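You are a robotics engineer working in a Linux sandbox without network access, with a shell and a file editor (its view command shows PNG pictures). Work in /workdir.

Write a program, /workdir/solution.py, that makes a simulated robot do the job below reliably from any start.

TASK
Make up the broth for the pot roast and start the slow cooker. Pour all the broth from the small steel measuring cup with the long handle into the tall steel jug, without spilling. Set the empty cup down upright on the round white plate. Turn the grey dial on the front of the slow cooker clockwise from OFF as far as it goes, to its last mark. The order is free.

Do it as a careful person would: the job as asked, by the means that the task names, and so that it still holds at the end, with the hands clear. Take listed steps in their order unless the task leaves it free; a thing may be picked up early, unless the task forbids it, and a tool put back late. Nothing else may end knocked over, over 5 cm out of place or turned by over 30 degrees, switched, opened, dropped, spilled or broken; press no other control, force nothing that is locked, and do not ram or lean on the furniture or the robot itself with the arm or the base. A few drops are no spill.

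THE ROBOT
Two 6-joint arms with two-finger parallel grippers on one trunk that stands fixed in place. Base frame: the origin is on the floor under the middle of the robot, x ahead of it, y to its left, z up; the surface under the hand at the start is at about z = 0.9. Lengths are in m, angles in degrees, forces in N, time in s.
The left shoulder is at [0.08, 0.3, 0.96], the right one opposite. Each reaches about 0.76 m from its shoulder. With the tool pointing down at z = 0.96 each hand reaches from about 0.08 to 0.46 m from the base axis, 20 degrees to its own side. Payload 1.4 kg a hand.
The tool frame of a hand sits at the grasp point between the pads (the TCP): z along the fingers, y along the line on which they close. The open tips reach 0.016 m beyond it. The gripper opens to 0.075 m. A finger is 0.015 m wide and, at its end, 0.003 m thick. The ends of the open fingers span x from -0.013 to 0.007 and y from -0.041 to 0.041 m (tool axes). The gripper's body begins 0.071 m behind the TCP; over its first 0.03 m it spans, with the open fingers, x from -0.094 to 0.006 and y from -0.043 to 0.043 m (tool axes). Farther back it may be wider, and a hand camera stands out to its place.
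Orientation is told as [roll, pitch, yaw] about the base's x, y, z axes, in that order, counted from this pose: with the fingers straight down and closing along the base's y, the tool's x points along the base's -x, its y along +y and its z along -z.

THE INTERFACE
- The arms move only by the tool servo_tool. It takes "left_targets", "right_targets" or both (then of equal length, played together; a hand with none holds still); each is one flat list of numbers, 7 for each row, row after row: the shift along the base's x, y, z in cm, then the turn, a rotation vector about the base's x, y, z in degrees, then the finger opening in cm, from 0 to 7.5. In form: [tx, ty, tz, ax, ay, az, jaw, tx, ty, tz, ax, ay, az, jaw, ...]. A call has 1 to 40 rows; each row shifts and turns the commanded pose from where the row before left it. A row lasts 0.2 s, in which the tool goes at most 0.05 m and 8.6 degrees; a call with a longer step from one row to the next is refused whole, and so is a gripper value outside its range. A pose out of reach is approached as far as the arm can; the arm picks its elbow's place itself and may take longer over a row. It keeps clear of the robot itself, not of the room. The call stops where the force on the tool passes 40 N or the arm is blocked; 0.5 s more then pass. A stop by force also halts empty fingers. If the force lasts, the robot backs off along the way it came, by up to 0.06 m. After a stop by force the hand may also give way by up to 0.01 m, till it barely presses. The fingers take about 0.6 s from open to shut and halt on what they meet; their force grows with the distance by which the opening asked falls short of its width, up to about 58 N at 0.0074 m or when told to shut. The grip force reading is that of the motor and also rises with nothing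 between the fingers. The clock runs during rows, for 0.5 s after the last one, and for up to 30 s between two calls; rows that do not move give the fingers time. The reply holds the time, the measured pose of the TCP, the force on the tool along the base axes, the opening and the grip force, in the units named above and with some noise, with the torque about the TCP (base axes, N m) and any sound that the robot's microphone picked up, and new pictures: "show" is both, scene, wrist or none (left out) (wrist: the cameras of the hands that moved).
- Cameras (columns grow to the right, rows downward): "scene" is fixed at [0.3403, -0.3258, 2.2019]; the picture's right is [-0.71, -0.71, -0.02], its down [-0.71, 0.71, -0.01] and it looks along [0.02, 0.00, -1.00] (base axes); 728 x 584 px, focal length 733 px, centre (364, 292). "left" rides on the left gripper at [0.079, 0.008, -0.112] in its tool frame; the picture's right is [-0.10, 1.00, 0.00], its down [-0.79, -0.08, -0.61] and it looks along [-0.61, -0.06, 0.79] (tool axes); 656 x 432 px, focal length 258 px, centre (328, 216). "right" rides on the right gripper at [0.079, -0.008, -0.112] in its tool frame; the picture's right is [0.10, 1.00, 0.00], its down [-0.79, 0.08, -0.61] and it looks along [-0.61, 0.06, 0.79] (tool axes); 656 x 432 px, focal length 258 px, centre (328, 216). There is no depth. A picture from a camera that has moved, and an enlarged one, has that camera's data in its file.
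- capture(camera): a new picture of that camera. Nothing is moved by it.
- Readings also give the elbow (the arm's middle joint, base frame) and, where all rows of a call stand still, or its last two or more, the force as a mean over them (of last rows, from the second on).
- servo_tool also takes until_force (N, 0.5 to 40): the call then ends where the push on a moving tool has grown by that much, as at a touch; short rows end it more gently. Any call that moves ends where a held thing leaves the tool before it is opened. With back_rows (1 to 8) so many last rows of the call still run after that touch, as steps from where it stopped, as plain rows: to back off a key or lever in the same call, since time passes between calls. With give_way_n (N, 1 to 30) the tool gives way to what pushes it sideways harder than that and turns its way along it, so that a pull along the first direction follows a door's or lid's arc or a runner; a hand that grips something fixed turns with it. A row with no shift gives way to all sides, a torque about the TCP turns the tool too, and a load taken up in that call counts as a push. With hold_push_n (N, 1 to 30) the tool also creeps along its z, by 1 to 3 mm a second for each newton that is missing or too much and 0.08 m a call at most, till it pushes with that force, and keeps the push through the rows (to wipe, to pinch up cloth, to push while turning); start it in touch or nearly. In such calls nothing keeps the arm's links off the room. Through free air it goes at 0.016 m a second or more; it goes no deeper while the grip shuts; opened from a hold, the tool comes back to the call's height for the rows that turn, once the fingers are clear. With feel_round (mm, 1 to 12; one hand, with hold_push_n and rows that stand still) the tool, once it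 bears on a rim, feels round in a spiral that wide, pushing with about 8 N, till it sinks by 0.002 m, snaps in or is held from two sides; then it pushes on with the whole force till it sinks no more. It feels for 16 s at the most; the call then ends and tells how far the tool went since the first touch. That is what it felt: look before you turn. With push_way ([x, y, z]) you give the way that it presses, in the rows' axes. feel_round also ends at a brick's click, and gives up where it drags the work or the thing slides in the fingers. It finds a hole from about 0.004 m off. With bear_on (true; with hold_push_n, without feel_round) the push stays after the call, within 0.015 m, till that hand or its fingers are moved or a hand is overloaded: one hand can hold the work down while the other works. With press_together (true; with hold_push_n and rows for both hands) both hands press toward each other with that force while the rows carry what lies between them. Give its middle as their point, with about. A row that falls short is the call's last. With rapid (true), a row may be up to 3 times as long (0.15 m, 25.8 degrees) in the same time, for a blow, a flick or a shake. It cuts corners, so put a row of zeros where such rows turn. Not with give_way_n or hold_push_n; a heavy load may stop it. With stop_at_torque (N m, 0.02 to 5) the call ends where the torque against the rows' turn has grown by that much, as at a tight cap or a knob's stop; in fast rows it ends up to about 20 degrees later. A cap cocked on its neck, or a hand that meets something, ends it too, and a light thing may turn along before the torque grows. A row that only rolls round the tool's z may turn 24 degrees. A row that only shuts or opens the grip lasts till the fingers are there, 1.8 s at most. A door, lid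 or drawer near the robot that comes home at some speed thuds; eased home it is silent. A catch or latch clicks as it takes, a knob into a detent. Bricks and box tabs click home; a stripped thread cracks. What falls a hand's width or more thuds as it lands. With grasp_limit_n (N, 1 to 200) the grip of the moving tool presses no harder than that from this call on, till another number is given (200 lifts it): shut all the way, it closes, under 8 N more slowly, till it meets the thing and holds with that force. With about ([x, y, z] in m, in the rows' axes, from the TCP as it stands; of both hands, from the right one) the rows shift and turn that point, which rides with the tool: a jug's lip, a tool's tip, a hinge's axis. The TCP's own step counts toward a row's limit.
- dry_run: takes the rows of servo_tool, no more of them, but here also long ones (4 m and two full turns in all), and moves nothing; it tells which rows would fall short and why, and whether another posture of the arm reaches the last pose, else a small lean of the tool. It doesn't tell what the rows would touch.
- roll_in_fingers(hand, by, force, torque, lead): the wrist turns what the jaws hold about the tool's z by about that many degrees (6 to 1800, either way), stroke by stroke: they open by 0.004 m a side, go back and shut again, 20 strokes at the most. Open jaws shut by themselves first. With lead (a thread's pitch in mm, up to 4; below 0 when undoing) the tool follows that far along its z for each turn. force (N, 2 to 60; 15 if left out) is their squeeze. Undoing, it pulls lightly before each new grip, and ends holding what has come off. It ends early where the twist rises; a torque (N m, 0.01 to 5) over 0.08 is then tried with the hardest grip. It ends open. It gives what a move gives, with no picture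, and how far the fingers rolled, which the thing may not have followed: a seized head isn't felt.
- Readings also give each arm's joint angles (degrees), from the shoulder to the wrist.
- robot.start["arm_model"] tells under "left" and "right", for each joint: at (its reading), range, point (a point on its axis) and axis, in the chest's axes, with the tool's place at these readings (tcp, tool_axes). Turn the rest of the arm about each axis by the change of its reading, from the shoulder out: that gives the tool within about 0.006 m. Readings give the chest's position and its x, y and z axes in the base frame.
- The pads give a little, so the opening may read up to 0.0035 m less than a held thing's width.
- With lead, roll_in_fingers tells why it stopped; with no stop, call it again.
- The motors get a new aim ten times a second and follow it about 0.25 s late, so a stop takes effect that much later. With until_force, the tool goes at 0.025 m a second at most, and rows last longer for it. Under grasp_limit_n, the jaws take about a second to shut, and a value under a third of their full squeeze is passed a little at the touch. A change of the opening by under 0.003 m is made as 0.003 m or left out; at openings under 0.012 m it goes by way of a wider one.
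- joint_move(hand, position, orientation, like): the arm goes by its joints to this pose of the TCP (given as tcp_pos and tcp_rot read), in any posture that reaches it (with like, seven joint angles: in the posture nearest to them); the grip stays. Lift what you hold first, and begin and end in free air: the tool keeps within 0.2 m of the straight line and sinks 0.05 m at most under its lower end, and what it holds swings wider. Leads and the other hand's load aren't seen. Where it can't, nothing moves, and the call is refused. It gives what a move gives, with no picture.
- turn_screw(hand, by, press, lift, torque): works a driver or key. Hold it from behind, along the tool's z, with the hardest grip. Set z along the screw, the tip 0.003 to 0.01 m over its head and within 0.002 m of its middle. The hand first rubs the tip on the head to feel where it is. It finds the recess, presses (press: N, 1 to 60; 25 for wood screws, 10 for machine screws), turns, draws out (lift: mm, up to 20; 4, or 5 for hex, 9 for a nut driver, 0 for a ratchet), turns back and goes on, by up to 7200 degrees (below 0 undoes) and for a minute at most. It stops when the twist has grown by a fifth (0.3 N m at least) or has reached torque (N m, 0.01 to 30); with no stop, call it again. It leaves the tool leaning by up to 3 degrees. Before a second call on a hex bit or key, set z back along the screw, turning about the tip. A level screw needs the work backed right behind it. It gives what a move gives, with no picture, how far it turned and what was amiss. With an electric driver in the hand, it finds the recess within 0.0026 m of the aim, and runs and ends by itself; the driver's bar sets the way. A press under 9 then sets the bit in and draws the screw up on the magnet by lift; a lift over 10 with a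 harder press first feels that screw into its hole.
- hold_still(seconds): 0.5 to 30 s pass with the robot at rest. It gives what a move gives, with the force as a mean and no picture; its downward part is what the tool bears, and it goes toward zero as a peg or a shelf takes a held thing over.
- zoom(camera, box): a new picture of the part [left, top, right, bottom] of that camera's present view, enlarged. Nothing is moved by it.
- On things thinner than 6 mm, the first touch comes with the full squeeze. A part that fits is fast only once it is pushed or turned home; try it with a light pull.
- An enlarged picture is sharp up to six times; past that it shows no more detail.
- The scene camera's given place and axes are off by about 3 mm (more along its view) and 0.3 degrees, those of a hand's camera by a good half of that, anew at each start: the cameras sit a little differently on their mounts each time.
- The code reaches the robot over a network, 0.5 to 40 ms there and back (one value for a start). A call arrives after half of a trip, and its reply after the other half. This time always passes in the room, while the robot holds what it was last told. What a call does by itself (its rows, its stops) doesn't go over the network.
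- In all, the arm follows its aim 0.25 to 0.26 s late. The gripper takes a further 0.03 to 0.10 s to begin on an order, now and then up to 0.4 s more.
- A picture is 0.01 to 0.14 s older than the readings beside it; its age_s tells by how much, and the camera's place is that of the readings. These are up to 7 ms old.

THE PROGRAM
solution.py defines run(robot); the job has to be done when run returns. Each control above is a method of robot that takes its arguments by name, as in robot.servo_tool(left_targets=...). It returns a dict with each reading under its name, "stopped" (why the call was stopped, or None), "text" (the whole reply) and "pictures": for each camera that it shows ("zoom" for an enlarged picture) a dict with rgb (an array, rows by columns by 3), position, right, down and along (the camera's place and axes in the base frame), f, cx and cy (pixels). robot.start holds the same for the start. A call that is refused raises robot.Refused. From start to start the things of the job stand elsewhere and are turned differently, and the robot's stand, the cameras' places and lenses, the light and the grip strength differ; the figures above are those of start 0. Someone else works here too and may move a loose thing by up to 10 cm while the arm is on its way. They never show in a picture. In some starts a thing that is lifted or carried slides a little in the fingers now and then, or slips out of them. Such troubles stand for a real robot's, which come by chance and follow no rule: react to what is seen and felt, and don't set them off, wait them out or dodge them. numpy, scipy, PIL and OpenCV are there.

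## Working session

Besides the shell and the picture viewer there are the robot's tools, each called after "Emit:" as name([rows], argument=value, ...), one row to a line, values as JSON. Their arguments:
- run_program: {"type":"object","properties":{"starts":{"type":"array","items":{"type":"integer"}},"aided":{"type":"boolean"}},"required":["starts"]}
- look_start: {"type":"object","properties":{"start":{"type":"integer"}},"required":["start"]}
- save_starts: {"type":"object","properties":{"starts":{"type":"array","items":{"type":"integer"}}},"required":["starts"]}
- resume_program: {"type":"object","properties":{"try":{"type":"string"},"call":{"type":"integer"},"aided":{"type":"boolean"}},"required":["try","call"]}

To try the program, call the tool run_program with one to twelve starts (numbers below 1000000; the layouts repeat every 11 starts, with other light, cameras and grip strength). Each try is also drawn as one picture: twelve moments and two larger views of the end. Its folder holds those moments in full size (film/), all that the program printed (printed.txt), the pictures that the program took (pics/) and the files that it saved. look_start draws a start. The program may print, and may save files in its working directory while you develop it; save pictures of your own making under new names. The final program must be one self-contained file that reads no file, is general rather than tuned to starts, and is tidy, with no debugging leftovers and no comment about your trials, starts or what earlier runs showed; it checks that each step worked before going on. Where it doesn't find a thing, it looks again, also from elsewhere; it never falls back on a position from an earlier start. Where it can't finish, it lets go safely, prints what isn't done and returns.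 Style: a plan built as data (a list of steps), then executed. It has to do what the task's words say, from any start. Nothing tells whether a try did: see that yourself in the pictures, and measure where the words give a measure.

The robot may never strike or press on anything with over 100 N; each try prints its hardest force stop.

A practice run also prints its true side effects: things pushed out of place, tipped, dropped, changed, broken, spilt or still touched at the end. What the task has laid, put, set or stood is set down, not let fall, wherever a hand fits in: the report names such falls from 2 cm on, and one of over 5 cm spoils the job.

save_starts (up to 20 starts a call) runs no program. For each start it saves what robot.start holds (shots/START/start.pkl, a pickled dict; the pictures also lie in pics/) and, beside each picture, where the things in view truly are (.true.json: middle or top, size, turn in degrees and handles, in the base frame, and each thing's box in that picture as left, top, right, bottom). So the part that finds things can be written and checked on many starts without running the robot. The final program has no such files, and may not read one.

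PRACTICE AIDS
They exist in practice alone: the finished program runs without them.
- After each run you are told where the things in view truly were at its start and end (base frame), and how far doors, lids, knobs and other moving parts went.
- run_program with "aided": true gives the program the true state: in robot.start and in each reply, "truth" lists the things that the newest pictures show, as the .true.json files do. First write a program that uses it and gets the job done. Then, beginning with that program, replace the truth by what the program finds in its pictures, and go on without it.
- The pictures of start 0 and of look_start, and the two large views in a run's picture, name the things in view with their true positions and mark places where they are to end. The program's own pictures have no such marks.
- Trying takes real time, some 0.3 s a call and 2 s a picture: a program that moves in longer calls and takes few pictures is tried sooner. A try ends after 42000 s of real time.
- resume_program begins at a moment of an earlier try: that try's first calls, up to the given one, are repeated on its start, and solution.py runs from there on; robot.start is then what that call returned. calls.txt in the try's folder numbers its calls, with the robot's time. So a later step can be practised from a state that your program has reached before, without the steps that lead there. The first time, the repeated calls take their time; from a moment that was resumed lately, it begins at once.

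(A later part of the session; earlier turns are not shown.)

View /workdir/m1.png

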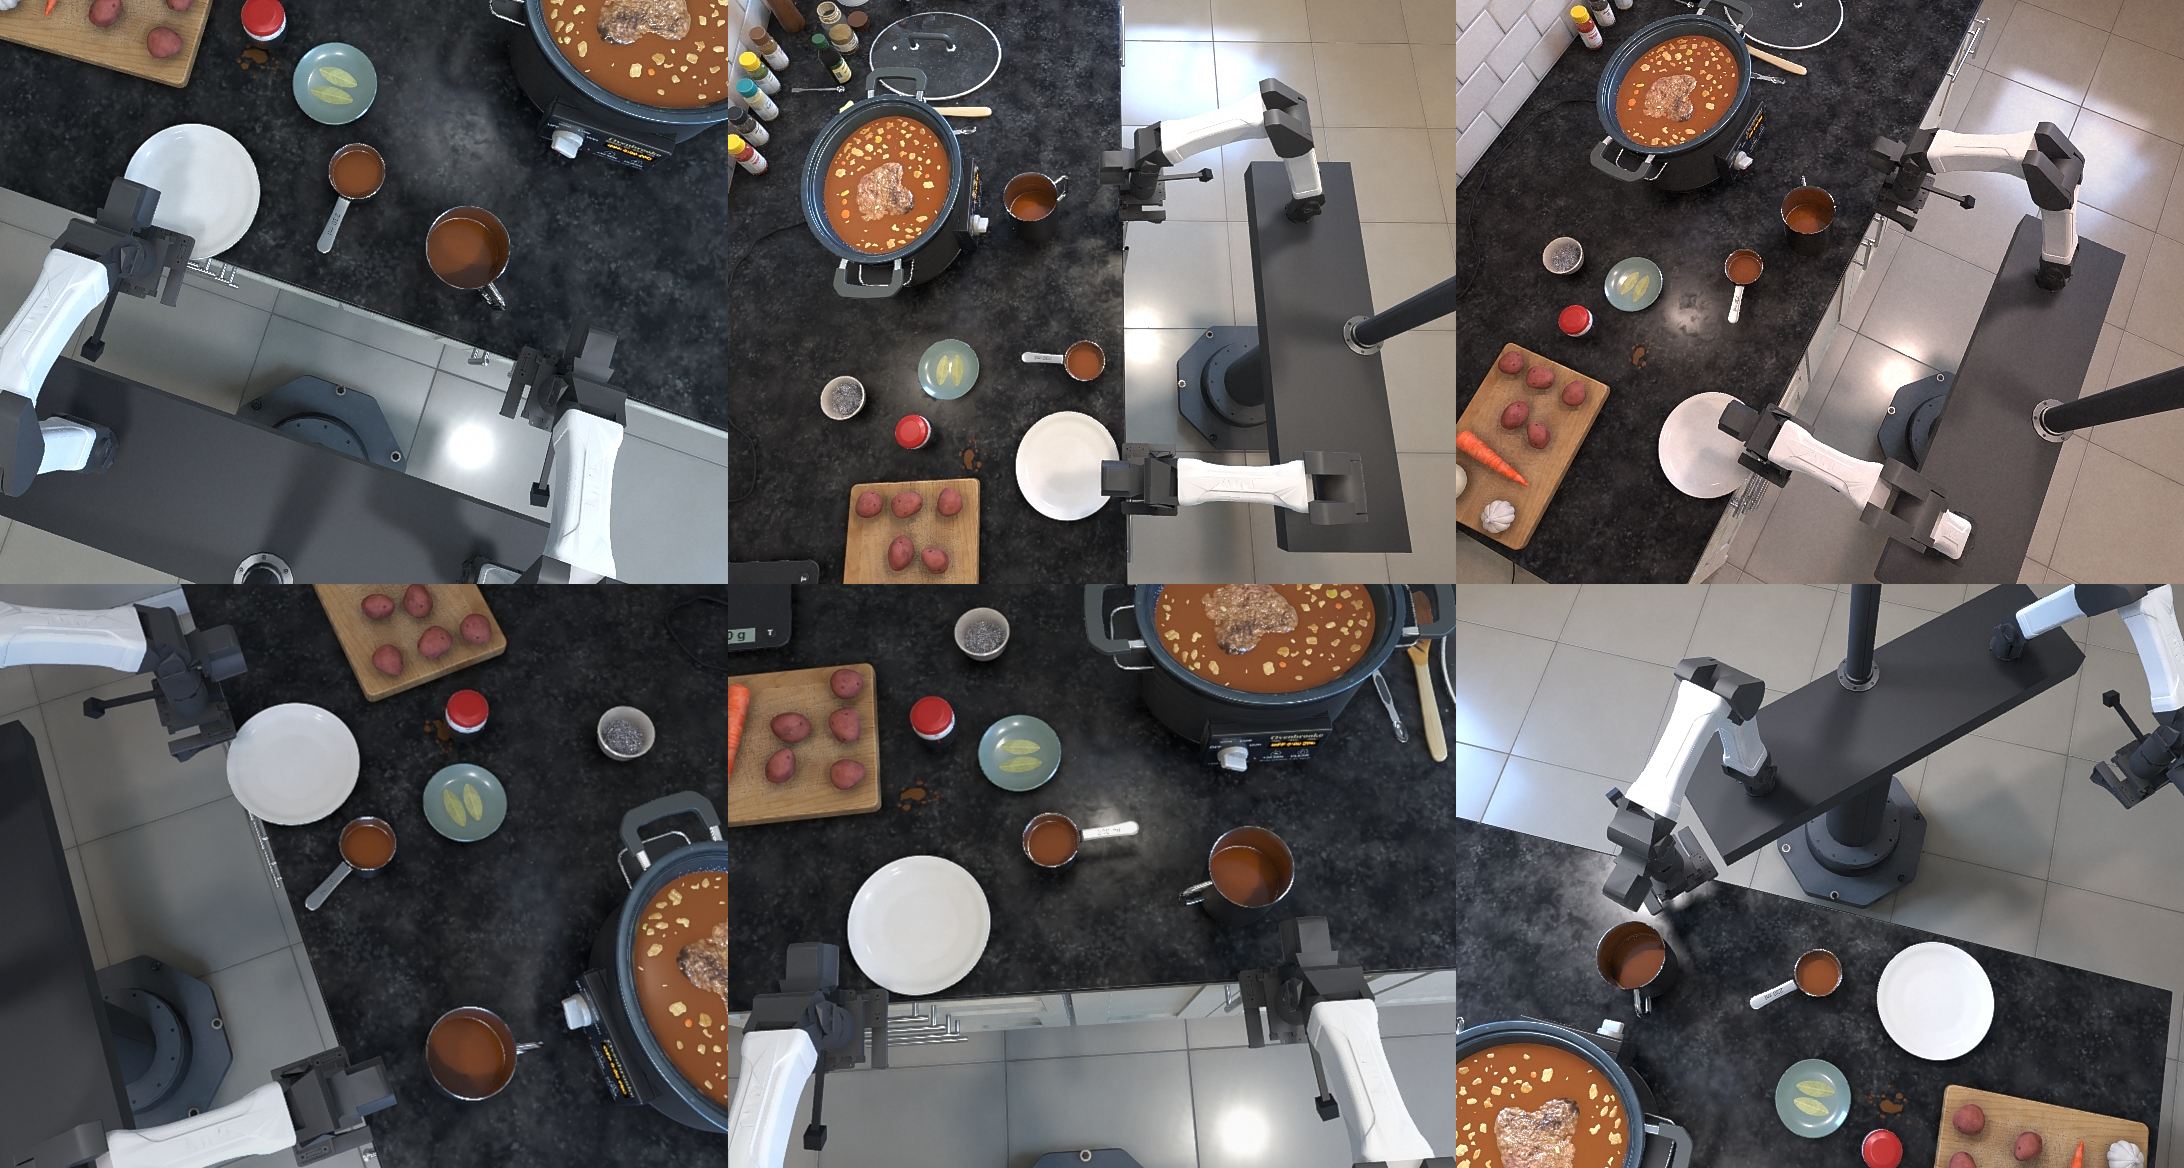

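```bash
cd /workdir; cat > tab.py <<'E'
import json,pickle,numpy as np,sys,glob
for i in sorted(int(p.split('/')[1]) for p in glob.glob('shots/*')):
    s=pickle.load(open(f'shots/{i}/start.pkl','rb'))
    T={}
    for c in ('scene','left','right'):
        for t in json.load(open(f'shots/{i}/pics/000_{c}.true.json'))['things']:
            if 'onion' not in t['name']: T.setdefault(t['name'],t)
    p=s['pictures']['scene']
    print(i,'cam',p['position'],p['along'],p['f'],p['rgb'].shape,'hand f',s['pictures']['left']['f'],s['pictures']['left']['rgb'].shape,'L',s['left_tcp_pos'],'R',s['right_tcp_pos'],s['right_tcp_rot'],'chest',s['chest position'])
    for n,t in T.items():
        print('    ',n,{k:v for k,v in t.items() if k not in('name','box','moves','tilt')})
E
python3 tab.py
```

```text
0 cam [ 0.3403 -0.3258  2.2019] [ 0.0226  0.0025 -0.9997] 733.1 (584, 728, 3) hand f 257.7 (432, 656, 3) L [0.3978, 0.2993, 0.885] R [0.1593, -0.5329, 0.9795] [0.7, 0.2, -0.2] chest [0.0, 0.0001, 0.9599]
     measuring cup {'centre': [0.458, -0.442, 0.926], 'size': [0.165, 0.078, 0.052], 'yaw': -95.0, 'foot_top_z': [0.9, 0.952], 'handles': [[0.454, -0.49, 0.95]]}
     steel jug {'centre': [0.316, -0.654, 0.964], 'size': [0.151, 0.107, 0.128], 'yaw': 159.0, 'foot_top_z': [0.9, 1.028], 'handles': [[0.38, -0.679, 0.976]]}
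     side plate {'centre': [0.6, -0.249, 0.91], 'size': [0.2, 0.197, 0.02], 'yaw': 45.0, 'foot_top_z': [0.9, 0.92]}
     heat dial {'centre': [0.375, -0.736, 0.972], 'handles': [[0.37, -0.731, 0.972]], 'axis': [0.71, -0.71, 0.0], 'pivot': [0.381, -0.742, 0.972], 'now': -60.0, 'shut_open': [-60.0, 60.0]}
     timer key {'centre': [0.337, -0.788, 0.963], 'handles': [[0.336, -0.787, 0.963]], 'axis': [0.71, -0.71, 0.0], 'now': -0.0, 'shut_open': [0.0, 0.002]}
1 cam [ 0.572  -0.337   2.0161] [-0.1736  0.1827 -0.9677] 524.1 (584, 728, 3) hand f 257.7 (432, 656, 3) L [0.3066, 0.3018, 0.8853] R [0.2928, -0.3757, 0.8844] [0.3, -0.2, 0.6] chest [0.0, 0.0001, 0.96]
     measuring cup {'centre': [0.45, -0.119, 0.926], 'size': [0.165, 0.078, 0.052], 'yaw': 163.0, 'foot_top_z': [0.9, 0.952], 'handles': [[0.403, -0.105, 0.95]]}
     steel jug {'centre': [0.466, -0.283, 0.964], 'size': [0.151, 0.107, 0.128], 'yaw': 83.0, 'foot_top_z': [0.9, 1.028], 'handles': [[0.458, -0.351, 0.976]]}
     side plate {'centre': [0.542, 0.141, 0.91], 'size': [0.2, 0.197, 0.02], 'yaw': 78.0, 'foot_top_z': [0.9, 0.92]}
     heat dial {'centre': [0.686, -0.405, 0.972], 'handles': [[0.678, -0.405, 0.972]], 'axis': [1.0, 0.0, 0.0], 'pivot': [0.694, -0.405, 0.972], 'now': -60.0, 'shut_open': [-60.0, 60.0]}
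     top drawer unit drawer {'centre': [0.612, 0.162, 0.779], 'handles': [[0.367, 0.162, 0.797]], 'axis': [-1.0, 0.0, 0.0], 'now': 0.0, 'shut_open': [0.0, 0.475]}
     left pantry cupboard door {'centre': [0.414, -0.301, 0.511], 'handles': [[0.367, -0.414, 0.747]], 'axis': [0.0, 0.0, -1.0], 'pivot': [0.405, -0.151, 0.509], 'now': 0.0, 'shut_open': [0.0, 108.0]}
     second drawer unit drawer {'centre': [0.612, 0.162, 0.635], 'handles': [[0.367, 0.162, 0.653]], 'axis': [-1.0, 0.0, 0.0], 'now': 0.0, 'shut_open': [0.0, 0.475]}
2 cam [0.6039 0.1774 2.0339] [-0.1282 -0.2408 -0.9621] 672.1 (584, 728, 3) hand f 257.7 (432, 656, 3) L [0.2989, 0.2439, 0.8852] R [0.3022, -0.2994, 0.8847] [0.3, 0.7, 0.2] chest [0.0001, -0.0002, 0.9599]
     measuring cup {'centre': [0.471, 0.08, 0.926], 'size': [0.165, 0.078, 0.052], 'yaw': 174.0, 'foot_top_z': [0.9, 0.952], 'handles': [[0.422, 0.085, 0.95]]}
     steel jug {'centre': [0.54, -0.195, 0.964], 'size': [0.151, 0.107, 0.128], 'yaw': 56.0, 'foot_top_z': [0.9, 1.028], 'handles': [[0.502, -0.253, 0.976]]}
     side plate {'centre': [0.46, 0.28, 0.91], 'size': [0.2, 0.197, 0.02], 'yaw': -90.0, 'foot_top_z': [0.9, 0.92]}
     heat dial {'centre': [0.686, -0.205, 0.972], 'handles': [[0.678, -0.205, 0.972]], 'axis': [1.0, 0.0, 0.0], 'pivot': [0.694, -0.205, 0.972], 'now': -60.0, 'shut_open': [-60.0, 60.0]}
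     top drawer unit drawer {'centre': [0.612, 0.362, 0.779], 'handles': [[0.367, 0.362, 0.797]], 'axis': [-1.0, 0.0, 0.0], 'now': 0.0, 'shut_open': [0.0, 0.475]}
     bay leaf {'centre': [0.665, 0.135, 0.905], 'size': [0.065, 0.025, 0.001], 'yaw': -86.0, 'foot_top_z': [0.904, 0.905]}
     herb dish {'centre': [0.68, 0.135, 0.909], 'size': [0.124, 0.121, 0.019], 'yaw': -90.0, 'foot_top_z': [0.9, 0.919]}
     right pantry cupboard door {'centre': [0.414, -0.399, 0.511], 'handles': [[0.367, -0.286, 0.747]], 'axis': [0.0, 0.0, 1.0], 'pivot': [0.405, -0.548, 0.509], 'now': 0.0, 'shut_open': [0.0, 108.0]}
     second drawer unit drawer {'centre': [0.612, 0.362, 0.635], 'handles': [[0.367, 0.362, 0.653]], 'axis': [-1.0, 0.0, 0.0], 'now': 0.0, 'shut_open': [0.0, 0.475]}
     kitchen timer {'centre': [0.73, 0.26, 0.917], 'size': [0.062, 0.062, 0.034], 'yaw': -78.0, 'foot_top_z': [0.9, 0.934]}
     dial {'centre': [0.73, 0.26, 0.948], 'axis': [0.0, 0.0, -1.0], 'pivot': [0.73, 0.26, 0.939], 'now': 0.0, 'shut_open': [0.0, 355.0]}
     left pantry cupboard door {'centre': [0.414, -0.101, 0.511], 'handles': [[0.367, -0.214, 0.747]], 'axis': [0.0, 0.0, -1.0], 'pivot': [0.405, 0.049, 0.509], 'now': 0.0, 'shut_open': [0.0, 108.0]}
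3 cam [0.6788 0.4041 2.0163] [-0.1391 -0.3767 -0.9159] 577.9 (584, 728, 3) hand f 257.7 (432, 656, 3) L [0.3996, 0.3021, 0.8851] R [0.398, -0.3018, 0.8841] [-0.4, -0.2, 0.2] chest [-0.0001, 0.0, 0.96]
     measuring cup {'centre': [0.649, 0.07, 0.926], 'size': [0.165, 0.078, 0.052], 'yaw': -92.0, 'foot_top_z': [0.9, 0.952], 'handles': [[0.647, 0.021, 0.95]]}
     steel jug {'centre': [0.584, -0.146, 0.964], 'size': [0.151, 0.107, 0.128], 'yaw': -113.0, 'foot_top_z': [0.9, 1.028], 'handles': [[0.612, -0.082, 0.976]]}
     side plate {'centre': [0.587, 0.34, 0.91], 'size': [0.2, 0.197, 0.02], 'yaw': -178.0, 'foot_top_z': [0.9, 0.92]}
     heat dial {'centre': [0.786, -0.205, 0.972], 'handles': [[0.778, -0.205, 0.972]], 'axis': [1.0, 0.0, 0.0], 'pivot': [0.794, -0.205, 0.972], 'now': -60.0, 'shut_open': [-60.0, 60.0]}
     top drawer unit drawer {'centre': [0.712, 0.362, 0.779], 'handles': [[0.467, 0.362, 0.797]], 'axis': [-1.0, 0.0, 0.0], 'now': 0.0, 'shut_open': [0.0, 0.475]}
     right pantry cupboard door {'centre': [0.514, -0.399, 0.511], 'handles': [[0.467, -0.286, 0.747]], 'axis': [0.0, 0.0, 1.0], 'pivot': [0.505, -0.548, 0.509], 'now': 0.0, 'shut_open': [0.0, 108.0]}
     second drawer unit drawer {'centre': [0.712, 0.362, 0.635], 'handles': [[0.467, 0.362, 0.653]], 'axis': [-1.0, 0.0, 0.0], 'now': 0.0, 'shut_open': [0.0, 0.475]}
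     red potato {'centre': [0.813, 0.347, 0.939], 'size': [0.053, 0.046, 0.041], 'yaw': -45.0, 'foot_top_z': [0.906, 0.971]}
     left pantry cupboard door {'centre': [0.514, -0.101, 0.511], 'handles': [[0.467, -0.213, 0.747]], 'axis': [0.0, 0.0, -1.0], 'pivot': [0.505, 0.049, 0.509], 'now': 0.0, 'shut_open': [0.0, 108.0]}
4 cam [0.6353 0.0827 2.0698] [-0.0553 -0.0645 -0.9964] 704.0 (584, 728, 3) hand f 257.7 (432, 656, 3) L [0.3968, 0.3011, 0.8875] R [0.3957, -0.3001, 0.886] [-0.4, 0.4, 0.5] chest [0.0001, 0.0, 0.96]
     measuring cup {'centre': [0.649, 0.073, 0.926], 'size': [0.165, 0.078, 0.052], 'yaw': 86.0, 'foot_top_z': [0.9, 0.952], 'handles': [[0.652, 0.122, 0.95]]}
     steel jug {'centre': [0.675, -0.16, 0.964], 'size': [0.151, 0.107, 0.128], 'yaw': 89.0, 'foot_top_z': [0.9, 1.028], 'handles': [[0.673, -0.229, 0.976]]}
     side plate {'centre': [0.61, 0.282, 0.91], 'size': [0.2, 0.197, 0.02], 'yaw': 85.0, 'foot_top_z': [0.9, 0.92]}
     heat dial {'centre': [0.786, -0.255, 0.972], 'handles': [[0.778, -0.255, 0.972]], 'axis': [1.0, 0.0, 0.0], 'pivot': [0.794, -0.255, 0.972], 'now': -60.0, 'shut_open': [-60.0, 60.0]}
     top drawer unit drawer {'centre': [0.712, 0.312, 0.779], 'handles': [[0.467, 0.312, 0.797]], 'axis': [-1.0, 0.0, 0.0], 'now': 0.0, 'shut_open': [0.0, 0.475]}
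     second drawer unit drawer {'centre': [0.712, 0.312, 0.635], 'handles': [[0.467, 0.312, 0.653]], 'axis': [-1.0, 0.0, 0.0], 'now': 0.0, 'shut_open': [0.0, 0.475]}
     red potato {'centre': [0.813, 0.294, 0.939], 'size': [0.053, 0.046, 0.041], 'yaw': -45.0, 'foot_top_z': [0.906, 0.971]}
     left pantry cupboard door {'centre': [0.514, -0.151, 0.511], 'handles': [[0.467, -0.264, 0.747]], 'axis': [0.0, 0.0, -1.0], 'pivot': [0.505, -0.002, 0.509], 'now': 0.0, 'shut_open': [0.0, 108.0]}
     right pantry cupboard door {'centre': [0.514, -0.449, 0.511], 'handles': [[0.467, -0.336, 0.747]], 'axis': [0.0, 0.0, 1.0], 'pivot': [0.505, -0.598, 0.509], 'now': 0.0, 'shut_open': [0.0, 108.0]}
5 cam [0.1053 0.0831 2.341 ] [ 0.3732 -0.0251 -0.9274] 802.3 (584, 728, 3) hand f 257.7 (432, 656, 3) L [0.3981, 0.2998, 0.8852] R [0.3977, -0.2978, 0.8842] [0.4, -0.1, 0.5] chest [0.0001, 0.0, 0.96]
     measuring cup {'centre': [0.603, -0.009, 0.926], 'size': [0.165, 0.078, 0.052], 'yaw': 5.0, 'foot_top_z': [0.9, 0.952], 'handles': [[0.652, -0.005, 0.95]]}
     steel jug {'centre': [0.631, -0.182, 0.964], 'size': [0.151, 0.107, 0.128], 'yaw': -44.0, 'foot_top_z': [0.9, 1.028], 'handles': [[0.581, -0.134, 0.976]]}
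     side plate {'centre': [0.598, 0.278, 0.91], 'size': [0.2, 0.197, 0.02], 'yaw': 30.0, 'foot_top_z': [0.9, 0.92]}
     heat dial {'centre': [0.786, -0.255, 0.972], 'handles': [[0.778, -0.255, 0.972]], 'axis': [1.0, 0.0, 0.0], 'pivot': [0.794, -0.255, 0.972], 'now': -60.0, 'shut_open': [-60.0, 60.0]}
     top drawer unit drawer {'centre': [0.712, 0.312, 0.779], 'handles': [[0.467, 0.312, 0.797]], 'axis': [-1.0, 0.0, 0.0], 'now': 0.0, 'shut_open': [0.0, 0.475]}
     second drawer unit drawer {'centre': [0.712, 0.312, 0.635], 'handles': [[0.467, 0.312, 0.653]], 'axis': [-1.0, 0.0, 0.0], 'now': 0.0, 'shut_open': [0.0, 0.475]}
     timer key {'centre': [0.795, -0.319, 0.963], 'handles': [[0.794, -0.319, 0.963]], 'axis': [1.0, 0.0, 0.0], 'now': -0.0, 'shut_open': [0.0, 0.002]}
     clear key {'centre': [0.795, -0.358, 0.963], 'handles': [[0.794, -0.358, 0.963]], 'axis': [1.0, 0.0, 0.0], 'now': -0.0, 'shut_open': [0.0, 0.002]}
     red potato {'centre': [0.813, 0.287, 0.939], 'size': [0.053, 0.046, 0.041], 'yaw': -45.0, 'foot_top_z': [0.906, 0.971]}
     left pantry cupboard door {'centre': [0.514, -0.151, 0.511], 'handles': [[0.467, -0.264, 0.747]], 'axis': [0.0, 0.0, -1.0], 'pivot': [0.505, -0.002, 0.509], 'now': 0.0, 'shut_open': [0.0, 108.0]}
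     right pantry cupboard door {'centre': [0.514, -0.449, 0.511], 'handles': [[0.467, -0.336, 0.747]], 'axis': [0.0, 0.0, 1.0], 'pivot': [0.505, -0.598, 0.509], 'now': 0.0, 'shut_open': [0.0, 108.0]}
6 cam [ 0.316  -0.0347  2.0447] [ 0.0796  0.0264 -0.9965] 785.4 (584, 728, 3) hand f 257.7 (432, 656, 3) L [0.3028, 0.3019, 0.8904] R [0.3062, -0.3004, 0.8845] [0.3, -0.2, -0.1] chest [-0.0001, 0.0001, 0.9602]
     measuring cup {'centre': [0.517, 0.063, 0.926], 'size': [0.165, 0.078, 0.052], 'yaw': 175.0, 'foot_top_z': [0.9, 0.952], 'handles': [[0.468, 0.067, 0.95]]}
     steel jug {'centre': [0.48, -0.133, 0.964], 'size': [0.151, 0.107, 0.128], 'yaw': 52.0, 'foot_top_z': [0.9, 1.028], 'handles': [[0.437, -0.188, 0.976]]}
     side plate {'centre': [0.461, 0.28, 0.91], 'size': [0.2, 0.197, 0.02], 'yaw': -90.0, 'foot_top_z': [0.9, 0.92]}
     heat dial {'centre': [0.686, -0.205, 0.972], 'handles': [[0.678, -0.205, 0.972]], 'axis': [1.0, 0.0, 0.0], 'pivot': [0.694, -0.205, 0.972], 'now': -60.0, 'shut_open': [-60.0, 60.0]}
     top drawer unit drawer {'centre': [0.612, 0.362, 0.779], 'handles': [[0.367, 0.362, 0.797]], 'axis': [-1.0, 0.0, 0.0], 'now': 0.0, 'shut_open': [0.0, 0.475]}
     red potato {'centre': [0.654, 0.385, 0.939], 'size': [0.053, 0.046, 0.041], 'yaw': -45.0, 'foot_top_z': [0.906, 0.971]}
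     clear key {'centre': [0.695, -0.308, 0.963], 'handles': [[0.694, -0.308, 0.963]], 'axis': [1.0, 0.0, 0.0], 'now': -0.0, 'shut_open': [0.0, 0.002]}
     timer key {'centre': [0.695, -0.269, 0.963], 'handles': [[0.694, -0.269, 0.963]], 'axis': [1.0, 0.0, 0.0], 'now': -0.0, 'shut_open': [0.0, 0.002]}
     bay leaf {'centre': [0.666, 0.135, 0.905], 'size': [0.065, 0.025, 0.001], 'yaw': -86.0, 'foot_top_z': [0.904, 0.905]}
     right pantry cupboard door {'centre': [0.414, -0.399, 0.511], 'handles': [[0.367, -0.286, 0.747]], 'axis': [0.0, 0.0, 1.0], 'pivot': [0.405, -0.548, 0.509], 'now': 0.0, 'shut_open': [0.0, 108.0]}
     second drawer unit drawer {'centre': [0.612, 0.362, 0.635], 'handles': [[0.367, 0.362, 0.653]], 'axis': [-1.0, 0.0, 0.0], 'now': 0.0, 'shut_open': [0.0, 0.475]}
     herb dish {'centre': [0.681, 0.135, 0.909], 'size': [0.124, 0.121, 0.019], 'yaw': -90.0, 'foot_top_z': [0.9, 0.919]}
     kitchen timer {'centre': [0.731, 0.26, 0.917], 'size': [0.062, 0.062, 0.034], 'yaw': -78.0, 'foot_top_z': [0.9, 0.934]}
     dial {'centre': [0.731, 0.26, 0.948], 'axis': [0.0, 0.0, -1.0], 'pivot': [0.731, 0.26, 0.939], 'now': 0.0, 'shut_open': [0.0, 355.0]}
7 cam [0.5514 0.2677 2.0129] [ 8.000e-04 -2.971e-01 -9.548e-01] 537.1 (584, 728, 3) hand f 257.7 (432, 656, 3) L [0.3975, 0.299, 0.8855] R [0.3979, -0.2999, 0.8847] [-0.4, -0.3, 0.5] chest [-0.0001, -0.0, 0.9598]
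     measuring cup {'centre': [0.605, 0.074, 0.926], 'size': [0.165, 0.078, 0.052], 'yaw': -3.0, 'foot_top_z': [0.9, 0.952], 'handles': [[0.654, 0.071, 0.95]]}
     steel jug {'centre': [0.659, -0.257, 0.964], 'size': [0.151, 0.107, 0.128], 'yaw': 39.0, 'foot_top_z': [0.9, 1.028], 'handles': [[0.605, -0.301, 0.976]]}
     side plate {'centre': [0.594, 0.272, 0.91], 'size': [0.2, 0.197, 0.02], 'yaw': -170.0, 'foot_top_z': [0.9, 0.92]}
     heat dial {'centre': [0.786, -0.205, 0.972], 'handles': [[0.778, -0.205, 0.972]], 'axis': [1.0, 0.0, 0.0], 'pivot': [0.794, -0.205, 0.972], 'now': -60.0, 'shut_open': [-60.0, 60.0]}
     top drawer unit drawer {'centre': [0.712, 0.362, 0.779], 'handles': [[0.467, 0.362, 0.797]], 'axis': [-1.0, 0.0, 0.0], 'now': 0.0, 'shut_open': [0.0, 0.475]}
     right pantry cupboard door {'centre': [0.514, -0.399, 0.511], 'handles': [[0.467, -0.286, 0.747]], 'axis': [0.0, 0.0, 1.0], 'pivot': [0.505, -0.548, 0.509], 'now': 0.0, 'shut_open': [0.0, 108.0]}
     second drawer unit drawer {'centre': [0.712, 0.362, 0.635], 'handles': [[0.467, 0.362, 0.653]], 'axis': [-1.0, 0.0, 0.0], 'now': 0.0, 'shut_open': [0.0, 0.475]}
     red potato {'centre': [0.813, 0.339, 0.939], 'size': [0.053, 0.046, 0.041], 'yaw': -45.0, 'foot_top_z': [0.906, 0.971]}
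     left pantry cupboard door {'centre': [0.514, -0.101, 0.511], 'handles': [[0.467, -0.213, 0.747]], 'axis': [0.0, 0.0, -1.0], 'pivot': [0.505, 0.049, 0.509], 'now': 0.0, 'shut_open': [0.0, 108.0]}
8 cam [0.3364 0.3227 2.0383] [ 0.1411 -0.2885 -0.947 ] 555.3 (584, 728, 3) hand f 257.7 (432, 656, 3) L [0.3976, 0.301, 0.8859] R [0.3942, -0.3024, 0.8845] [-0.4, 0.7, 0.1] chest [-0.0, 0.0, 0.9598]
     measuring cup {'centre': [0.657, 0.046, 0.926], 'size': [0.165, 0.078, 0.052], 'yaw': 107.0, 'foot_top_z': [0.9, 0.952], 'handles': [[0.643, 0.093, 0.95]]}
     steel jug {'centre': [0.601, -0.156, 0.964], 'size': [0.151, 0.107, 0.128], 'yaw': 125.0, 'foot_top_z': [0.9, 1.028], 'handles': [[0.64, -0.213, 0.976]]}
     side plate {'centre': [0.562, 0.352, 0.91], 'size': [0.2, 0.197, 0.02], 'yaw': 170.0, 'foot_top_z': [0.9, 0.92]}
     heat dial {'centre': [0.786, -0.205, 0.972], 'handles': [[0.778, -0.205, 0.972]], 'axis': [1.0, 0.0, 0.0], 'pivot': [0.794, -0.205, 0.972], 'now': -60.0, 'shut_open': [-60.0, 60.0]}
     top drawer unit drawer {'centre': [0.712, 0.362, 0.779], 'handles': [[0.467, 0.362, 0.797]], 'axis': [-1.0, 0.0, 0.0], 'now': 0.0, 'shut_open': [0.0, 0.475]}
     right pantry cupboard door {'centre': [0.514, -0.399, 0.511], 'handles': [[0.467, -0.286, 0.747]], 'axis': [0.0, 0.0, 1.0], 'pivot': [0.505, -0.548, 0.509], 'now': 0.0, 'shut_open': [0.0, 108.0]}
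     second drawer unit drawer {'centre': [0.712, 0.362, 0.635], 'handles': [[0.467, 0.362, 0.653]], 'axis': [-1.0, 0.0, 0.0], 'now': 0.0, 'shut_open': [0.0, 0.475]}
< truncated lines 93-123 >
... 60.0]}
     timer key {'centre': [0.337, -0.788, 0.963], 'handles': [[0.336, -0.787, 0.963]], 'axis': [0.71, -0.71, 0.0], 'now': -0.0, 'shut_open': [0.0, 0.002]}
12 cam [ 0.3736 -0.2691  2.0381] [ 0.1392  0.1473 -0.9792] 707.1 (584, 728, 3) hand f 257.7 (432, 656, 3) L [0.3064, 0.2997, 0.8853] R [0.293, -0.3761, 0.8842] [0.1, -0.2, 0.3] chest [-0.0, 0.0, 0.96]
     measuring cup {'centre': [0.45, -0.119, 0.926], 'size': [0.165, 0.078, 0.052], 'yaw': 163.0, 'foot_top_z': [0.9, 0.952], 'handles': [[0.403, -0.105, 0.95]]}
     steel jug {'centre': [0.466, -0.283, 0.964], 'size': [0.151, 0.107, 0.128], 'yaw': 83.0, 'foot_top_z': [0.9, 1.028], 'handles': [[0.458, -0.351, 0.976]]}
     side plate {'centre': [0.542, 0.141, 0.91], 'size': [0.2, 0.197, 0.02], 'yaw': 78.0, 'foot_top_z': [0.9, 0.92]}
     heat dial {'centre': [0.686, -0.405, 0.972], 'handles': [[0.678, -0.405, 0.972]], 'axis': [1.0, 0.0, 0.0], 'pivot': [0.694, -0.405, 0.972], 'now': -60.0, 'shut_open': [-60.0, 60.0]}
     top drawer unit drawer {'centre': [0.612, 0.162, 0.779], 'handles': [[0.367, 0.162, 0.797]], 'axis': [-1.0, 0.0, 0.0], 'now': 0.0, 'shut_open': [0.0, 0.475]}
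     left pantry cupboard door {'centre': [0.414, -0.301, 0.511], 'handles': [[0.367, -0.414, 0.747]], 'axis': [0.0, 0.0, -1.0], 'pivot': [0.405, -0.151, 0.509], 'now': 0.0, 'shut_open': [0.0, 108.0]}
     second drawer unit drawer {'centre': [0.612, 0.162, 0.635], 'handles': [[0.367, 0.162, 0.653]], 'axis': [-1.0, 0.0, 0.0], 'now': 0.0, 'shut_open': [0.0, 0.475]}
     timer key {'centre': [0.695, -0.469, 0.963], 'handles': [[0.694, -0.469, 0.963]], 'axis': [1.0, 0.0, 0.0], 'now': -0.0, 'shut_open': [0.0, 0.002]}
     clear key {'centre': [0.695, -0.508, 0.963], 'handles': [[0.694, -0.508, 0.963]], 'axis': [1.0, 0.0, 0.0], 'now': -0.0, 'shut_open': [0.0, 0.002]}
13 cam [0.5105 0.1548 2.0493] [-0.0226 -0.1801 -0.9834] 616.9 (584, 728, 3) hand f 257.7 (432, 656, 3) L [0.2985, 0.2441, 0.8847] R [0.3028, -0.3017, 0.8844] [-0.3, 0.7, -0.2] chest [0.0001, 0.0, 0.9601]
     measuring cup {'centre': [0.471, 0.08, 0.926], 'size': [0.165, 0.078, 0.052], 'yaw': 174.0, 'foot_top_z': [0.9, 0.952], 'handles': [[0.422, 0.085, 0.95]]}
     steel jug {'centre': [0.54, -0.195, 0.964], 'size': [0.151, 0.107, 0.128], 'yaw': 56.0, 'foot_top_z': [0.9, 1.028], 'handles': [[0.502, -0.253, 0.976]]}
     side plate {'centre': [0.46, 0.28, 0.91], 'size': [0.2, 0.197, 0.02], 'yaw': -90.0, 'foot_top_z': [0.9, 0.92]}
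     heat dial {'centre': [0.686, -0.205, 0.972], 'handles': [[0.678, -0.205, 0.972]], 'axis': [1.0, 0.0, 0.0], 'pivot': [0.694, -0.205, 0.972], 'now': -60.0, 'shut_open': [-60.0, 60.0]}
     top drawer unit drawer {'centre': [0.612, 0.362, 0.779], 'handles': [[0.367, 0.362, 0.797]], 'axis': [-1.0, 0.0, 0.0], 'now': 0.0, 'shut_open': [0.0, 0.475]}
     bay leaf {'centre': [0.665, 0.135, 0.905], 'size': [0.065, 0.025, 0.001], 'yaw': -86.0, 'foot_top_z': [0.904, 0.905]}
     red potato {'centre': [0.653, 0.385, 0.939], 'size': [0.053, 0.046, 0.041], 'yaw': -45.0, 'foot_top_z': [0.906, 0.971]}
     herb dish {'centre': [0.68, 0.135, 0.909], 'size': [0.124, 0.121, 0.019], 'yaw': -90.0, 'foot_top_z': [0.9, 0.919]}
     right pantry cupboard door {'centre': [0.414, -0.399, 0.511], 'handles': [[0.367, -0.286, 0.747]], 'axis': [0.0, 0.0, 1.0], 'pivot': [0.405, -0.548, 0.509], 'now': 0.0, 'shut_open': [0.0, 108.0]}
     second drawer unit drawer {'centre': [0.612, 0.362, 0.635], 'handles': [[0.367, 0.362, 0.653]], 'axis': [-1.0, 0.0, 0.0], 'now': 0.0, 'shut_open': [0.0, 0.475]}
     kitchen timer {'centre': [0.73, 0.26, 0.917], 'size': [0.062, 0.062, 0.034], 'yaw': -78.0, 'foot_top_z': [0.9, 0.934]}
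     dial {'centre': [0.73, 0.26, 0.948], 'axis': [0.0, 0.0, -1.0], 'pivot': [0.73, 0.26, 0.939], 'now': 0.0, 'shut_open': [0.0, 355.0]}
     left pantry cupboard door {'centre': [0.414, -0.101, 0.511], 'handles': [[0.367, -0.214, 0.747]], 'axis': [0.0, 0.0, -1.0], 'pivot': [0.405, 0.049, 0.509], 'now': 0.0, 'shut_open': [0.0, 108.0]}
14 cam [0.505  0.4033 2.0239] [-0.0115 -0.3565 -0.9342] 553.2 (584, 728, 3) hand f 257.7 (432, 656, 3) L [0.3998, 0.3027, 0.8846] R [0.3979, -0.3017, 0.8843] [-0.4, -0.2, 0.2] chest [0.0001, 0.0001, 0.9599]
     measuring cup {'centre': [0.649, 0.07, 0.926], 'size': [0.165, 0.078, 0.052], 'yaw': -92.0, 'foot_top_z': [0.9, 0.952], 'handles': [[0.647, 0.021, 0.95]]}
     steel jug {'centre': [0.584, -0.146, 0.964], 'size': [0.151, 0.107, 0.128], 'yaw': -113.0, 'foot_top_z': [0.9, 1.028], 'handles': [[0.612, -0.082, 0.976]]}
     side plate {'centre': [0.587, 0.34, 0.91], 'size': [0.2, 0.197, 0.02], 'yaw': -178.0, 'foot_top_z': [0.9, 0.92]}
     heat dial {'centre': [0.786, -0.205, 0.972], 'handles': [[0.778, -0.205, 0.972]], 'axis': [1.0, 0.0, 0.0], 'pivot': [0.794, -0.205, 0.972], 'now': -60.0, 'shut_open': [-60.0, 60.0]}
     top drawer unit drawer {'centre': [0.712, 0.362, 0.779], 'handles': [[0.467, 0.362, 0.797]], 'axis': [-1.0, 0.0, 0.0], 'now': 0.0, 'shut_open': [0.0, 0.475]}
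     right pantry cupboard door {'centre': [0.514, -0.399, 0.511], 'handles': [[0.467, -0.286, 0.747]], 'axis': [0.0, 0.0, 1.0], 'pivot': [0.505, -0.548, 0.509], 'now': 0.0, 'shut_open': [0.0, 108.0]}
     second drawer unit drawer {'centre': [0.712, 0.362, 0.635], 'handles': [[0.467, 0.362, 0.653]], 'axis': [-1.0, 0.0, 0.0], 'now': 0.0, 'shut_open': [0.0, 0.475]}
     red potato {'centre': [0.813, 0.347, 0.939], 'size': [0.053, 0.046, 0.041], 'yaw': -45.0, 'foot_top_z': [0.906, 0.971]}
     left pantry cupboard door {'centre': [0.514, -0.101, 0.511], 'handles': [[0.467, -0.213, 0.747]], 'axis': [0.0, 0.0, -1.0], 'pivot': [0.505, 0.049, 0.509], 'now': 0.0, 'shut_open': [0.0, 108.0]}
15 cam [ 0.6369 -0.0885  2.0606] [-0.0845  0.0807 -0.9932] 571.6 (584, 728, 3) hand f 257.7 (432, 656, 3) L [0.3966, 0.3024, 0.8873] R [0.3958, -0.3001, 0.8859] [-0.4, 0.4, 0.5] chest [-0.0, -0.0, 0.9599]
     measuring cup {'centre': [0.649, 0.073, 0.926], 'size': [0.165, 0.078, 0.052], 'yaw': 86.0, 'foot_top_z': [0.9, 0.952], 'handles': [[0.652, 0.122, 0.95]]}
     steel jug {'centre': [0.675, -0.16, 0.964], 'size': [0.151, 0.107, 0.128], 'yaw': 89.0, 'foot_top_z': [0.9, 1.028], 'handles': [[0.673, -0.229, 0.976]]}
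     side plate {'centre': [0.61, 0.282, 0.91], 'size': [0.2, 0.197, 0.02], 'yaw': 85.0, 'foot_top_z': [0.9, 0.92]}
     heat dial {'centre': [0.786, -0.255, 0.972], 'handles': [[0.778, -0.255, 0.972]], 'axis': [1.0, 0.0, 0.0], 'pivot': [0.794, -0.255, 0.972], 'now': -60.0, 'shut_open': [-60.0, 60.0]}
     top drawer unit drawer {'centre': [0.712, 0.312, 0.779], 'handles': [[0.467, 0.312, 0.797]], 'axis': [-1.0, 0.0, 0.0], 'now': 0.0, 'shut_open': [0.0, 0.475]}
     second drawer unit drawer {'centre': [0.712, 0.312, 0.635], 'handles': [[0.467, 0.312, 0.653]], 'axis': [-1.0, 0.0, 0.0], 'now': 0.0, 'shut_open': [0.0, 0.475]}
     red potato {'centre': [0.813, 0.294, 0.939], 'size': [0.053, 0.046, 0.041], 'yaw': -45.0, 'foot_top_z': [0.906, 0.971]}
     left pantry cupboard door {'centre': [0.514, -0.151, 0.511], 'handles': [[0.467, -0.264, 0.747]], 'axis': [0.0, 0.0, -1.0], 'pivot': [0.505, -0.002, 0.509], 'now': 0.0, 'shut_open': [0.0, 108.0]}
     right pantry cupboard door {'centre': [0.514, -0.449, 0.511], 'handles': [[0.467, -0.336, 0.747]], 'axis': [0.0, 0.0, 1.0], 'pivot': [0.505, -0.598, 0.509], 'now': 0.0, 'shut_open': [0.0, 108.0]}
16 cam [ 0.671  -0.0502  2.0604] [-0.1015  0.0693 -0.9924] 587.7 (584, 728, 3) hand f 257.7 (432, 656, 3) L [0.3982, 0.2997, 0.8853] R [0.3976, -0.2978, 0.8842] [0.4, -0.1, 0.5] chest [-0.0, 0.0, 0.9599]
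     measuring cup {'centre': [0.603, -0.009, 0.926], 'size': [0.165, 0.078, 0.052], 'yaw': 5.0, 'foot_top_z': [0.9, 0.952], 'handles': [[0.652, -0.005, 0.95]]}
     steel jug {'centre': [0.631, -0.182, 0.964], 'size': [0.151, 0.107, 0.128], 'yaw': -44.0, 'foot_top_z': [0.9, 1.028], 'handles': [[0.581, -0.134, 0.976]]}
     side plate {'centre': [0.598, 0.278, 0.91], 'size': [0.2, 0.197, 0.02], 'yaw': 30.0, 'foot_top_z': [0.9, 0.92]}
     heat dial {'centre': [0.786, -0.255, 0.972], 'handles': [[0.778, -0.255, 0.972]], 'axis': [1.0, 0.0, 0.0], 'pivot': [0.794, -0.255, 0.972], 'now': -60.0, 'shut_open': [-60.0, 60.0]}
     top drawer unit drawer {'centre': [0.712, 0.312, 0.779], 'handles': [[0.467, 0.312, 0.797]], 'axis': [-1.0, 0.0, 0.0], 'now': 0.0, 'shut_open': [0.0, 0.475]}
     second drawer unit drawer {'centre': [0.712, 0.312, 0.635], 'handles': [[0.467, 0.312, 0.653]], 'axis': [-1.0, 0.0, 0.0], 'now': 0.0, 'shut_open': [0.0, 0.475]}
     red potato {'centre': [0.813, 0.287, 0.939], 'size': [0.053, 0.046, 0.041], 'yaw': -45.0, 'foot_top_z': [0.906, 0.971]}
     left pantry cupboard door {'centre': [0.514, -0.151, 0.511], 'handles': [[0.467, -0.264, 0.747]], 'axis': [0.0, 0.0, -1.0], 'pivot': [0.505, -0.002, 0.509], 'now': 0.0, 'shut_open': [0.0, 108.0]}
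     right pantry cupboard door {'centre': [0.514, -0.449, 0.511], 'handles': [[0.467, -0.336, 0.747]], 'axis': [0.0, 0.0, 1.0], 'pivot': [0.505, -0.598, 0.509], 'now': 0.0, 'shut_open': [0.0, 108.0]}
17 cam [ 0.3651 -0.0559  2.0478] [ 0.1133  0.0767 -0.9906] 670.7 (584, 728, 3) hand f 257.7 (432, 656, 3) L [0.3024, 0.3002, 0.8909] R [0.3062, -0.299, 0.8846] [0.3, -0.2, 0.2] chest [-0.0, 0.0001, 0.96]
     measuring cup {'centre': [0.517, 0.063, 0.926], 'size': [0.165, 0.078, 0.052], 'yaw': 175.0, 'foot_top_z': [0.9, 0.952], 'handles': [[0.468, 0.067, 0.95]]}
     steel jug {'centre': [0.48, -0.133, 0.964], 'size': [0.151, 0.107, 0.128], 'yaw': 52.0, 'foot_top_z': [0.9, 1.028], 'handles': [[0.437, -0.188, 0.976]]}
     side plate {'centre': [0.461, 0.28, 0.91], 'size': [0.2, 0.197, 0.02], 'yaw': -90.0, 'foot_top_z': [0.9, 0.92]}
     heat dial {'centre': [0.686, -0.205, 0.972], 'handles': [[0.678, -0.205, 0.972]], 'axis': [1.0, 0.0, 0.0], 'pivot': [0.694, -0.205, 0.972], 'now': -60.0, 'shut_open': [-60.0, 60.0]}
     top drawer unit drawer {'centre': [0.612, 0.362, 0.779], 'handles': [[0.367, 0.362, 0.797]], 'axis': [-1.0, 0.0, 0.0], 'now': 0.0, 'shut_open': [0.0, 0.475]}
     red potato {'centre': [0.654, 0.385, 0.939], 'size': [0.053, 0.046, 0.041], 'yaw': -45.0, 'foot_top_z': [0.906, 0.971]}
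     clear key {'centre': [0.695, -0.308, 0.963], 'handles': [[0.694, -0.308, 0.963]], 'axis': [1.0, 0.0, 0.0], 'now': -0.0, 'shut_open': [0.0, 0.002]}
     timer key {'centre': [0.695, -0.269, 0.963], 'handles': [[0.694, -0.269, 0.963]], 'axis': [1.0, 0.0, 0.0], 'now': -0.0, 'shut_open': [0.0, 0.002]}
     bay leaf {'centre': [0.666, 0.135, 0.905], 'size': [0.065, 0.025, 0.001], 'yaw': -86.0, 'foot_top_z': [0.904, 0.905]}
     right pantry cupboard door {'centre': [0.414, -0.399, 0.511], 'handles': [[0.367, -0.286, 0.747]], 'axis': [0.0, 0.0, 1.0], 'pivot': [0.405, -0.548, 0.509], 'now': 0.0, 'shut_open': [0.0, 108.0]}
     second drawer unit drawer {'centre': [0.612, 0.362, 0.635], 'handles': [[0.367, 0.362, 0.653]], 'axis': [-1.0, 0.0, 0.0], 'now': 0.0, 'shut_open': [0.0, 0.475]}
     herb dish {'centre': [0.681, 0.135, 0.909], 'size': [0.124, 0.121, 0.019], 'yaw': -90.0, 'foot_top_z': [0.9, 0.919]}
     kitchen timer {'centre': [0.731, 0.26, 0.917], 'size': [0.062, 0.062, 0.034], 'yaw': -78.0, 'foot_top_z': [0.9, 0.934]}
     dial {'centre': [0.731, 0.26, 0.948], 'axis': [0.0, 0.0, -1.0], 'pivot': [0.731, 0.26, 0.939], 'now': 0.0, 'shut_open': [0.0, 355.0]}
18 cam [0.2631 0.222  1.9737] [ 0.3235 -0.2847 -0.9024] 559.4 (584, 728, 3) hand f 257.7 (432, 656, 3) L [0.3973, 0.303, 0.8852] R [0.3977, -0.3001, 0.8847] [-0.4, -0.3, 0.5] chest [-0.0001, 0.0, 0.9599]
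     measuring cup {'centre': [0.605, 0.074, 0.926], 'size': [0.165, 0.078, 0.052], 'yaw': -3.0, 'foot_top_z': [0.9, 0.952], 'handles': [[0.654, 0.071, 0.95]]}
     steel jug {'centre': [0.659, -0.257, 0.964], 'size': [0.151, 0.107, 0.128], 'yaw': 39.0, 'foot_top_z': [0.9, 1.028], 'handles': [[0.605, -0.301, 0.976]]}
     side plate {'centre': [0.594, 0.272, 0.91], 'size': [0.2, 0.197, 0.02], 'yaw': -170.0, 'foot_top_z': [0.9, 0.92]}
     heat dial {'centre': [0.786, -0.205, 0.972], 'handles': [[0.778, -0.205, 0.972]], 'axis': [1.0, 0.0, 0.0], 'pivot': [0.794, -0.205, 0.972], 'now': -60.0, 'shut_open': [-60.0, 60.0]}
     top drawer unit drawer {'centre': [0.712, 0.362, 0.779], 'handles': [[0.467, 0.362, 0.797]], 'axis': [-1.0, 0.0, 0.0], 'now': 0.0, 'shut_open': [0.0, 0.475]}
     right pantry cupboard door {'centre': [0.514, -0.399, 0.511], 'handles': [[0.467, -0.286, 0.747]], 'axis': [0.0, 0.0, 1.0], 'pivot': [0.505, -0.548, 0.509], 'now': 0.0, 'shut_open': [0.0, 108.0]}
     second drawer unit drawer {'centre': [0.712, 0.362, 0.635], 'handles': [[0.467, 0.362, 0.653]], 'axis': [-1.0, 0.0, 0.0], 'now': 0.0, 'shut_open': [0.0, 0.475]}
     red potato {'centre': [0.813, 0.339, 0.939], 'size': [0.053, 0.046, 0.041], 'yaw': -45.0, 'foot_top_z': [0.906, 0.971]}
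     left pantry cupboard door {'centre': [0.514, -0.101, 0.511], 'handles': [[0.467, -0.213, 0.747]], 'axis': [0.0, 0.0, -1.0], 'pivot': [0.505, 0.049, 0.509], 'now': 0.0, 'shut_open': [0.0, 108.0]}
19 cam [0.3961 0.0593 2.082 ] [ 0.1508  0.0108 -0.9885] 802.3 (584, 728, 3) hand f 257.7 (432, 656, 3) L [0.3975, 0.3011, 0.8858] R [0.3943, -0.3023, 0.8844] [-0.4, 0.7, 0.1] chest [-0.0001, 0.0, 0.9599]
     measuring cup {'centre': [0.657, 0.046, 0.926], 'size': [0.165, 0.078, 0.052], 'yaw': 107.0, 'foot_top_z': [0.9, 0.952], 'handles': [[0.643, 0.093, 0.95]]}
     steel jug {'centre': [0.601, -0.156, 0.964], 'size': [0.151, 0.107, 0.128], 'yaw': 125.0, 'foot_top_z': [0.9, 1.028], 'handles': [[0.64, -0.213, 0.976]]}
     side plate {'centre': [0.562, 0.352, 0.91], 'size': [0.2, 0.197, 0.02], 'yaw': 170.0, 'foot_top_z': [0.9, 0.92]}
     heat dial {'centre': [0.786, -0.205, 0.972], 'handles': [[0.778, -0.205, 0.972]], 'axis': [1.0, 0.0, 0.0], 'pivot': [0.794, -0.205, 0.972], 'now': -60.0, 'shut_open': [-60.0, 60.0]}
     top drawer unit drawer {'centre': [0.712, 0.362, 0.779], 'handles': [[0.467, 0.362, 0.797]], 'axis': [-1.0, 0.0, 0.0], 'now': 0.0, 'shut_open': [0.0, 0.475]}
     right pantry cupboard door {'centre': [0.514, -0.399, 0.511], 'handles': [[0.467, -0.286, 0.747]], 'axis': [0.0, 0.0, 1.0], 'pivot': [0.505, -0.548, 0.509], 'now': 0.0, 'shut_open': [0.0, 108.0]}
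     second drawer unit drawer {'centre': [0.712, 0.362, 0.635], 'handles': [[0.467, 0.362, 0.653]], 'axis': [-1.0, 0.0, 0.0], 'now': 0.0, 'shut_open': [0.0, 0.475]}
     clear key {'centre': [0.795, -0.308, 0.963], 'handles': [[0.794, -0.308, 0.963]], 'axis': [1.0, 0.0, 0.0], 'now': -0.0, 'shut_open': [0.0, 0.002]}
     timer key {'centre': [0.795, -0.269, 0.963], 'handles': [[0.794, -0.269, 0.963]], 'axis': [1.0, 0.0, 0.0], 'now': -0.0, 'shut_open': [0.0, 0.002]}
     left pantry cupboard door {'centre': [0.514, -0.101, 0.511], 'handles': [[0.467, -0.213, 0.747]], 'axis': [0.0, 0.0, -1.0], 'pivot': [0.505, 0.049, 0.509], 'now': 0.0, 'shut_open': [0.0, 108.0]}
```

```bash
cd /workdir; cat > tab.py <<'E'
import json,pickle,numpy as np,sys,glob
def truth(i):
    T={}
    for c in ('scene','left','right'):
        for t in json.load(open(f'shots/{i}/pics/000_{c}.true.json'))['things']:
            if 'onion' not in t['name']: T.setdefault(t['name'],t)
    return T
if __name__=='__main__':
  for i in range(11):
    s=pickle.load(open(f'shots/{i}/start.pkl','rb'))
    T=truth(i)
    c,j,p,d=[T[n] for n in('measuring cup','steel jug','side plate','heat dial')]
    print(i,'cup',c['centre'][:2],c['yaw'],'jug',j['centre'][:2],j['yaw'],'plate',p['centre'][:2],'dial',d['centre'][:2],d['axis'][:2],'L',np.round(s['left_tcp_pos'],2),'R',np.round(s['right_tcp_pos'],2))
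E
python3 tab.py; python3 -c "
import scipy,cv2,numpy;print(scipy.__version__,cv2.__version__,numpy.__version__)
import matplotlib"; python3 -c "
from PIL import Image
W=Image.new('RGB',(656*3,432*2))
for k,i in enumerate([2,4,7]):
    W.paste(Image.open(f'shots/{i}/pics/000_left.png'),(656*k,0))
    W.paste(Image.open(f'shots/{i}/pics/000_right.png'),(656*k,432))
W.save('m0.png')
"
```

```text
0 cup [0.458, -0.442] -95.0 jug [0.316, -0.654] 159.0 plate [0.6, -0.249] dial [0.375, -0.736] [0.71, -0.71] L [0.4  0.3  0.88] R [ 0.16 -0.53  0.98]
1 cup [0.45, -0.119] 163.0 jug [0.466, -0.283] 83.0 plate [0.542, 0.141] dial [0.686, -0.405] [1.0, 0.0] L [0.31 0.3  0.89] R [ 0.29 -0.38  0.88]
2 cup [0.471, 0.08] 174.0 jug [0.54, -0.195] 56.0 plate [0.46, 0.28] dial [0.686, -0.205] [1.0, 0.0] L [0.3  0.24 0.89] R [ 0.3  -0.3   0.88]
3 cup [0.649, 0.07] -92.0 jug [0.584, -0.146] -113.0 plate [0.587, 0.34] dial [0.786, -0.205] [1.0, 0.0] L [0.4  0.3  0.89] R [ 0.4  -0.3   0.88]
4 cup [0.649, 0.073] 86.0 jug [0.675, -0.16] 89.0 plate [0.61, 0.282] dial [0.786, -0.255] [1.0, 0.0] L [0.4  0.3  0.89] R [ 0.4  -0.3   0.89]
5 cup [0.603, -0.009] 5.0 jug [0.631, -0.182] -44.0 plate [0.598, 0.278] dial [0.786, -0.255] [1.0, 0.0] L [0.4  0.3  0.89] R [ 0.4  -0.3   0.88]
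6 cup [0.517, 0.063] 175.0 jug [0.48, -0.133] 52.0 plate [0.461, 0.28] dial [0.686, -0.205] [1.0, 0.0] L [0.3  0.3  0.89] R [ 0.31 -0.3   0.88]
7 cup [0.605, 0.074] -3.0 jug [0.659, -0.257] 39.0 plate [0.594, 0.272] dial [0.786, -0.205] [1.0, 0.0] L [0.4  0.3  0.89] R [ 0.4  -0.3   0.88]
8 cup [0.657, 0.046] 107.0 jug [0.601, -0.156] 125.0 plate [0.562, 0.352] dial [0.786, -0.205] [1.0, 0.0] L [0.4  0.3  0.89] R [ 0.39 -0.3   0.88]
9 cup [0.574, -0.009] -151.0 jug [0.649, -0.313] 167.0 plate [0.553, 0.18] dial [0.786, -0.305] [1.0, 0.0] L [0.4  0.3  0.88] R [ 0.39 -0.3   0.88]
10 cup [0.691, -0.033] -85.0 jug [0.603, -0.23] -74.0 plate [0.585, 0.201] dial [0.786, -0.255] [1.0, 0.0] L [0.4  0.3  0.88] R [ 0.4  -0.3   0.88]
1.16.1 4.12.0 2.3.5Traceback (most recent call last):
  File "<string>", line 3, in <module>
    import matplotlib
ModuleNotFoundError: No module named 'matplotlib'
```

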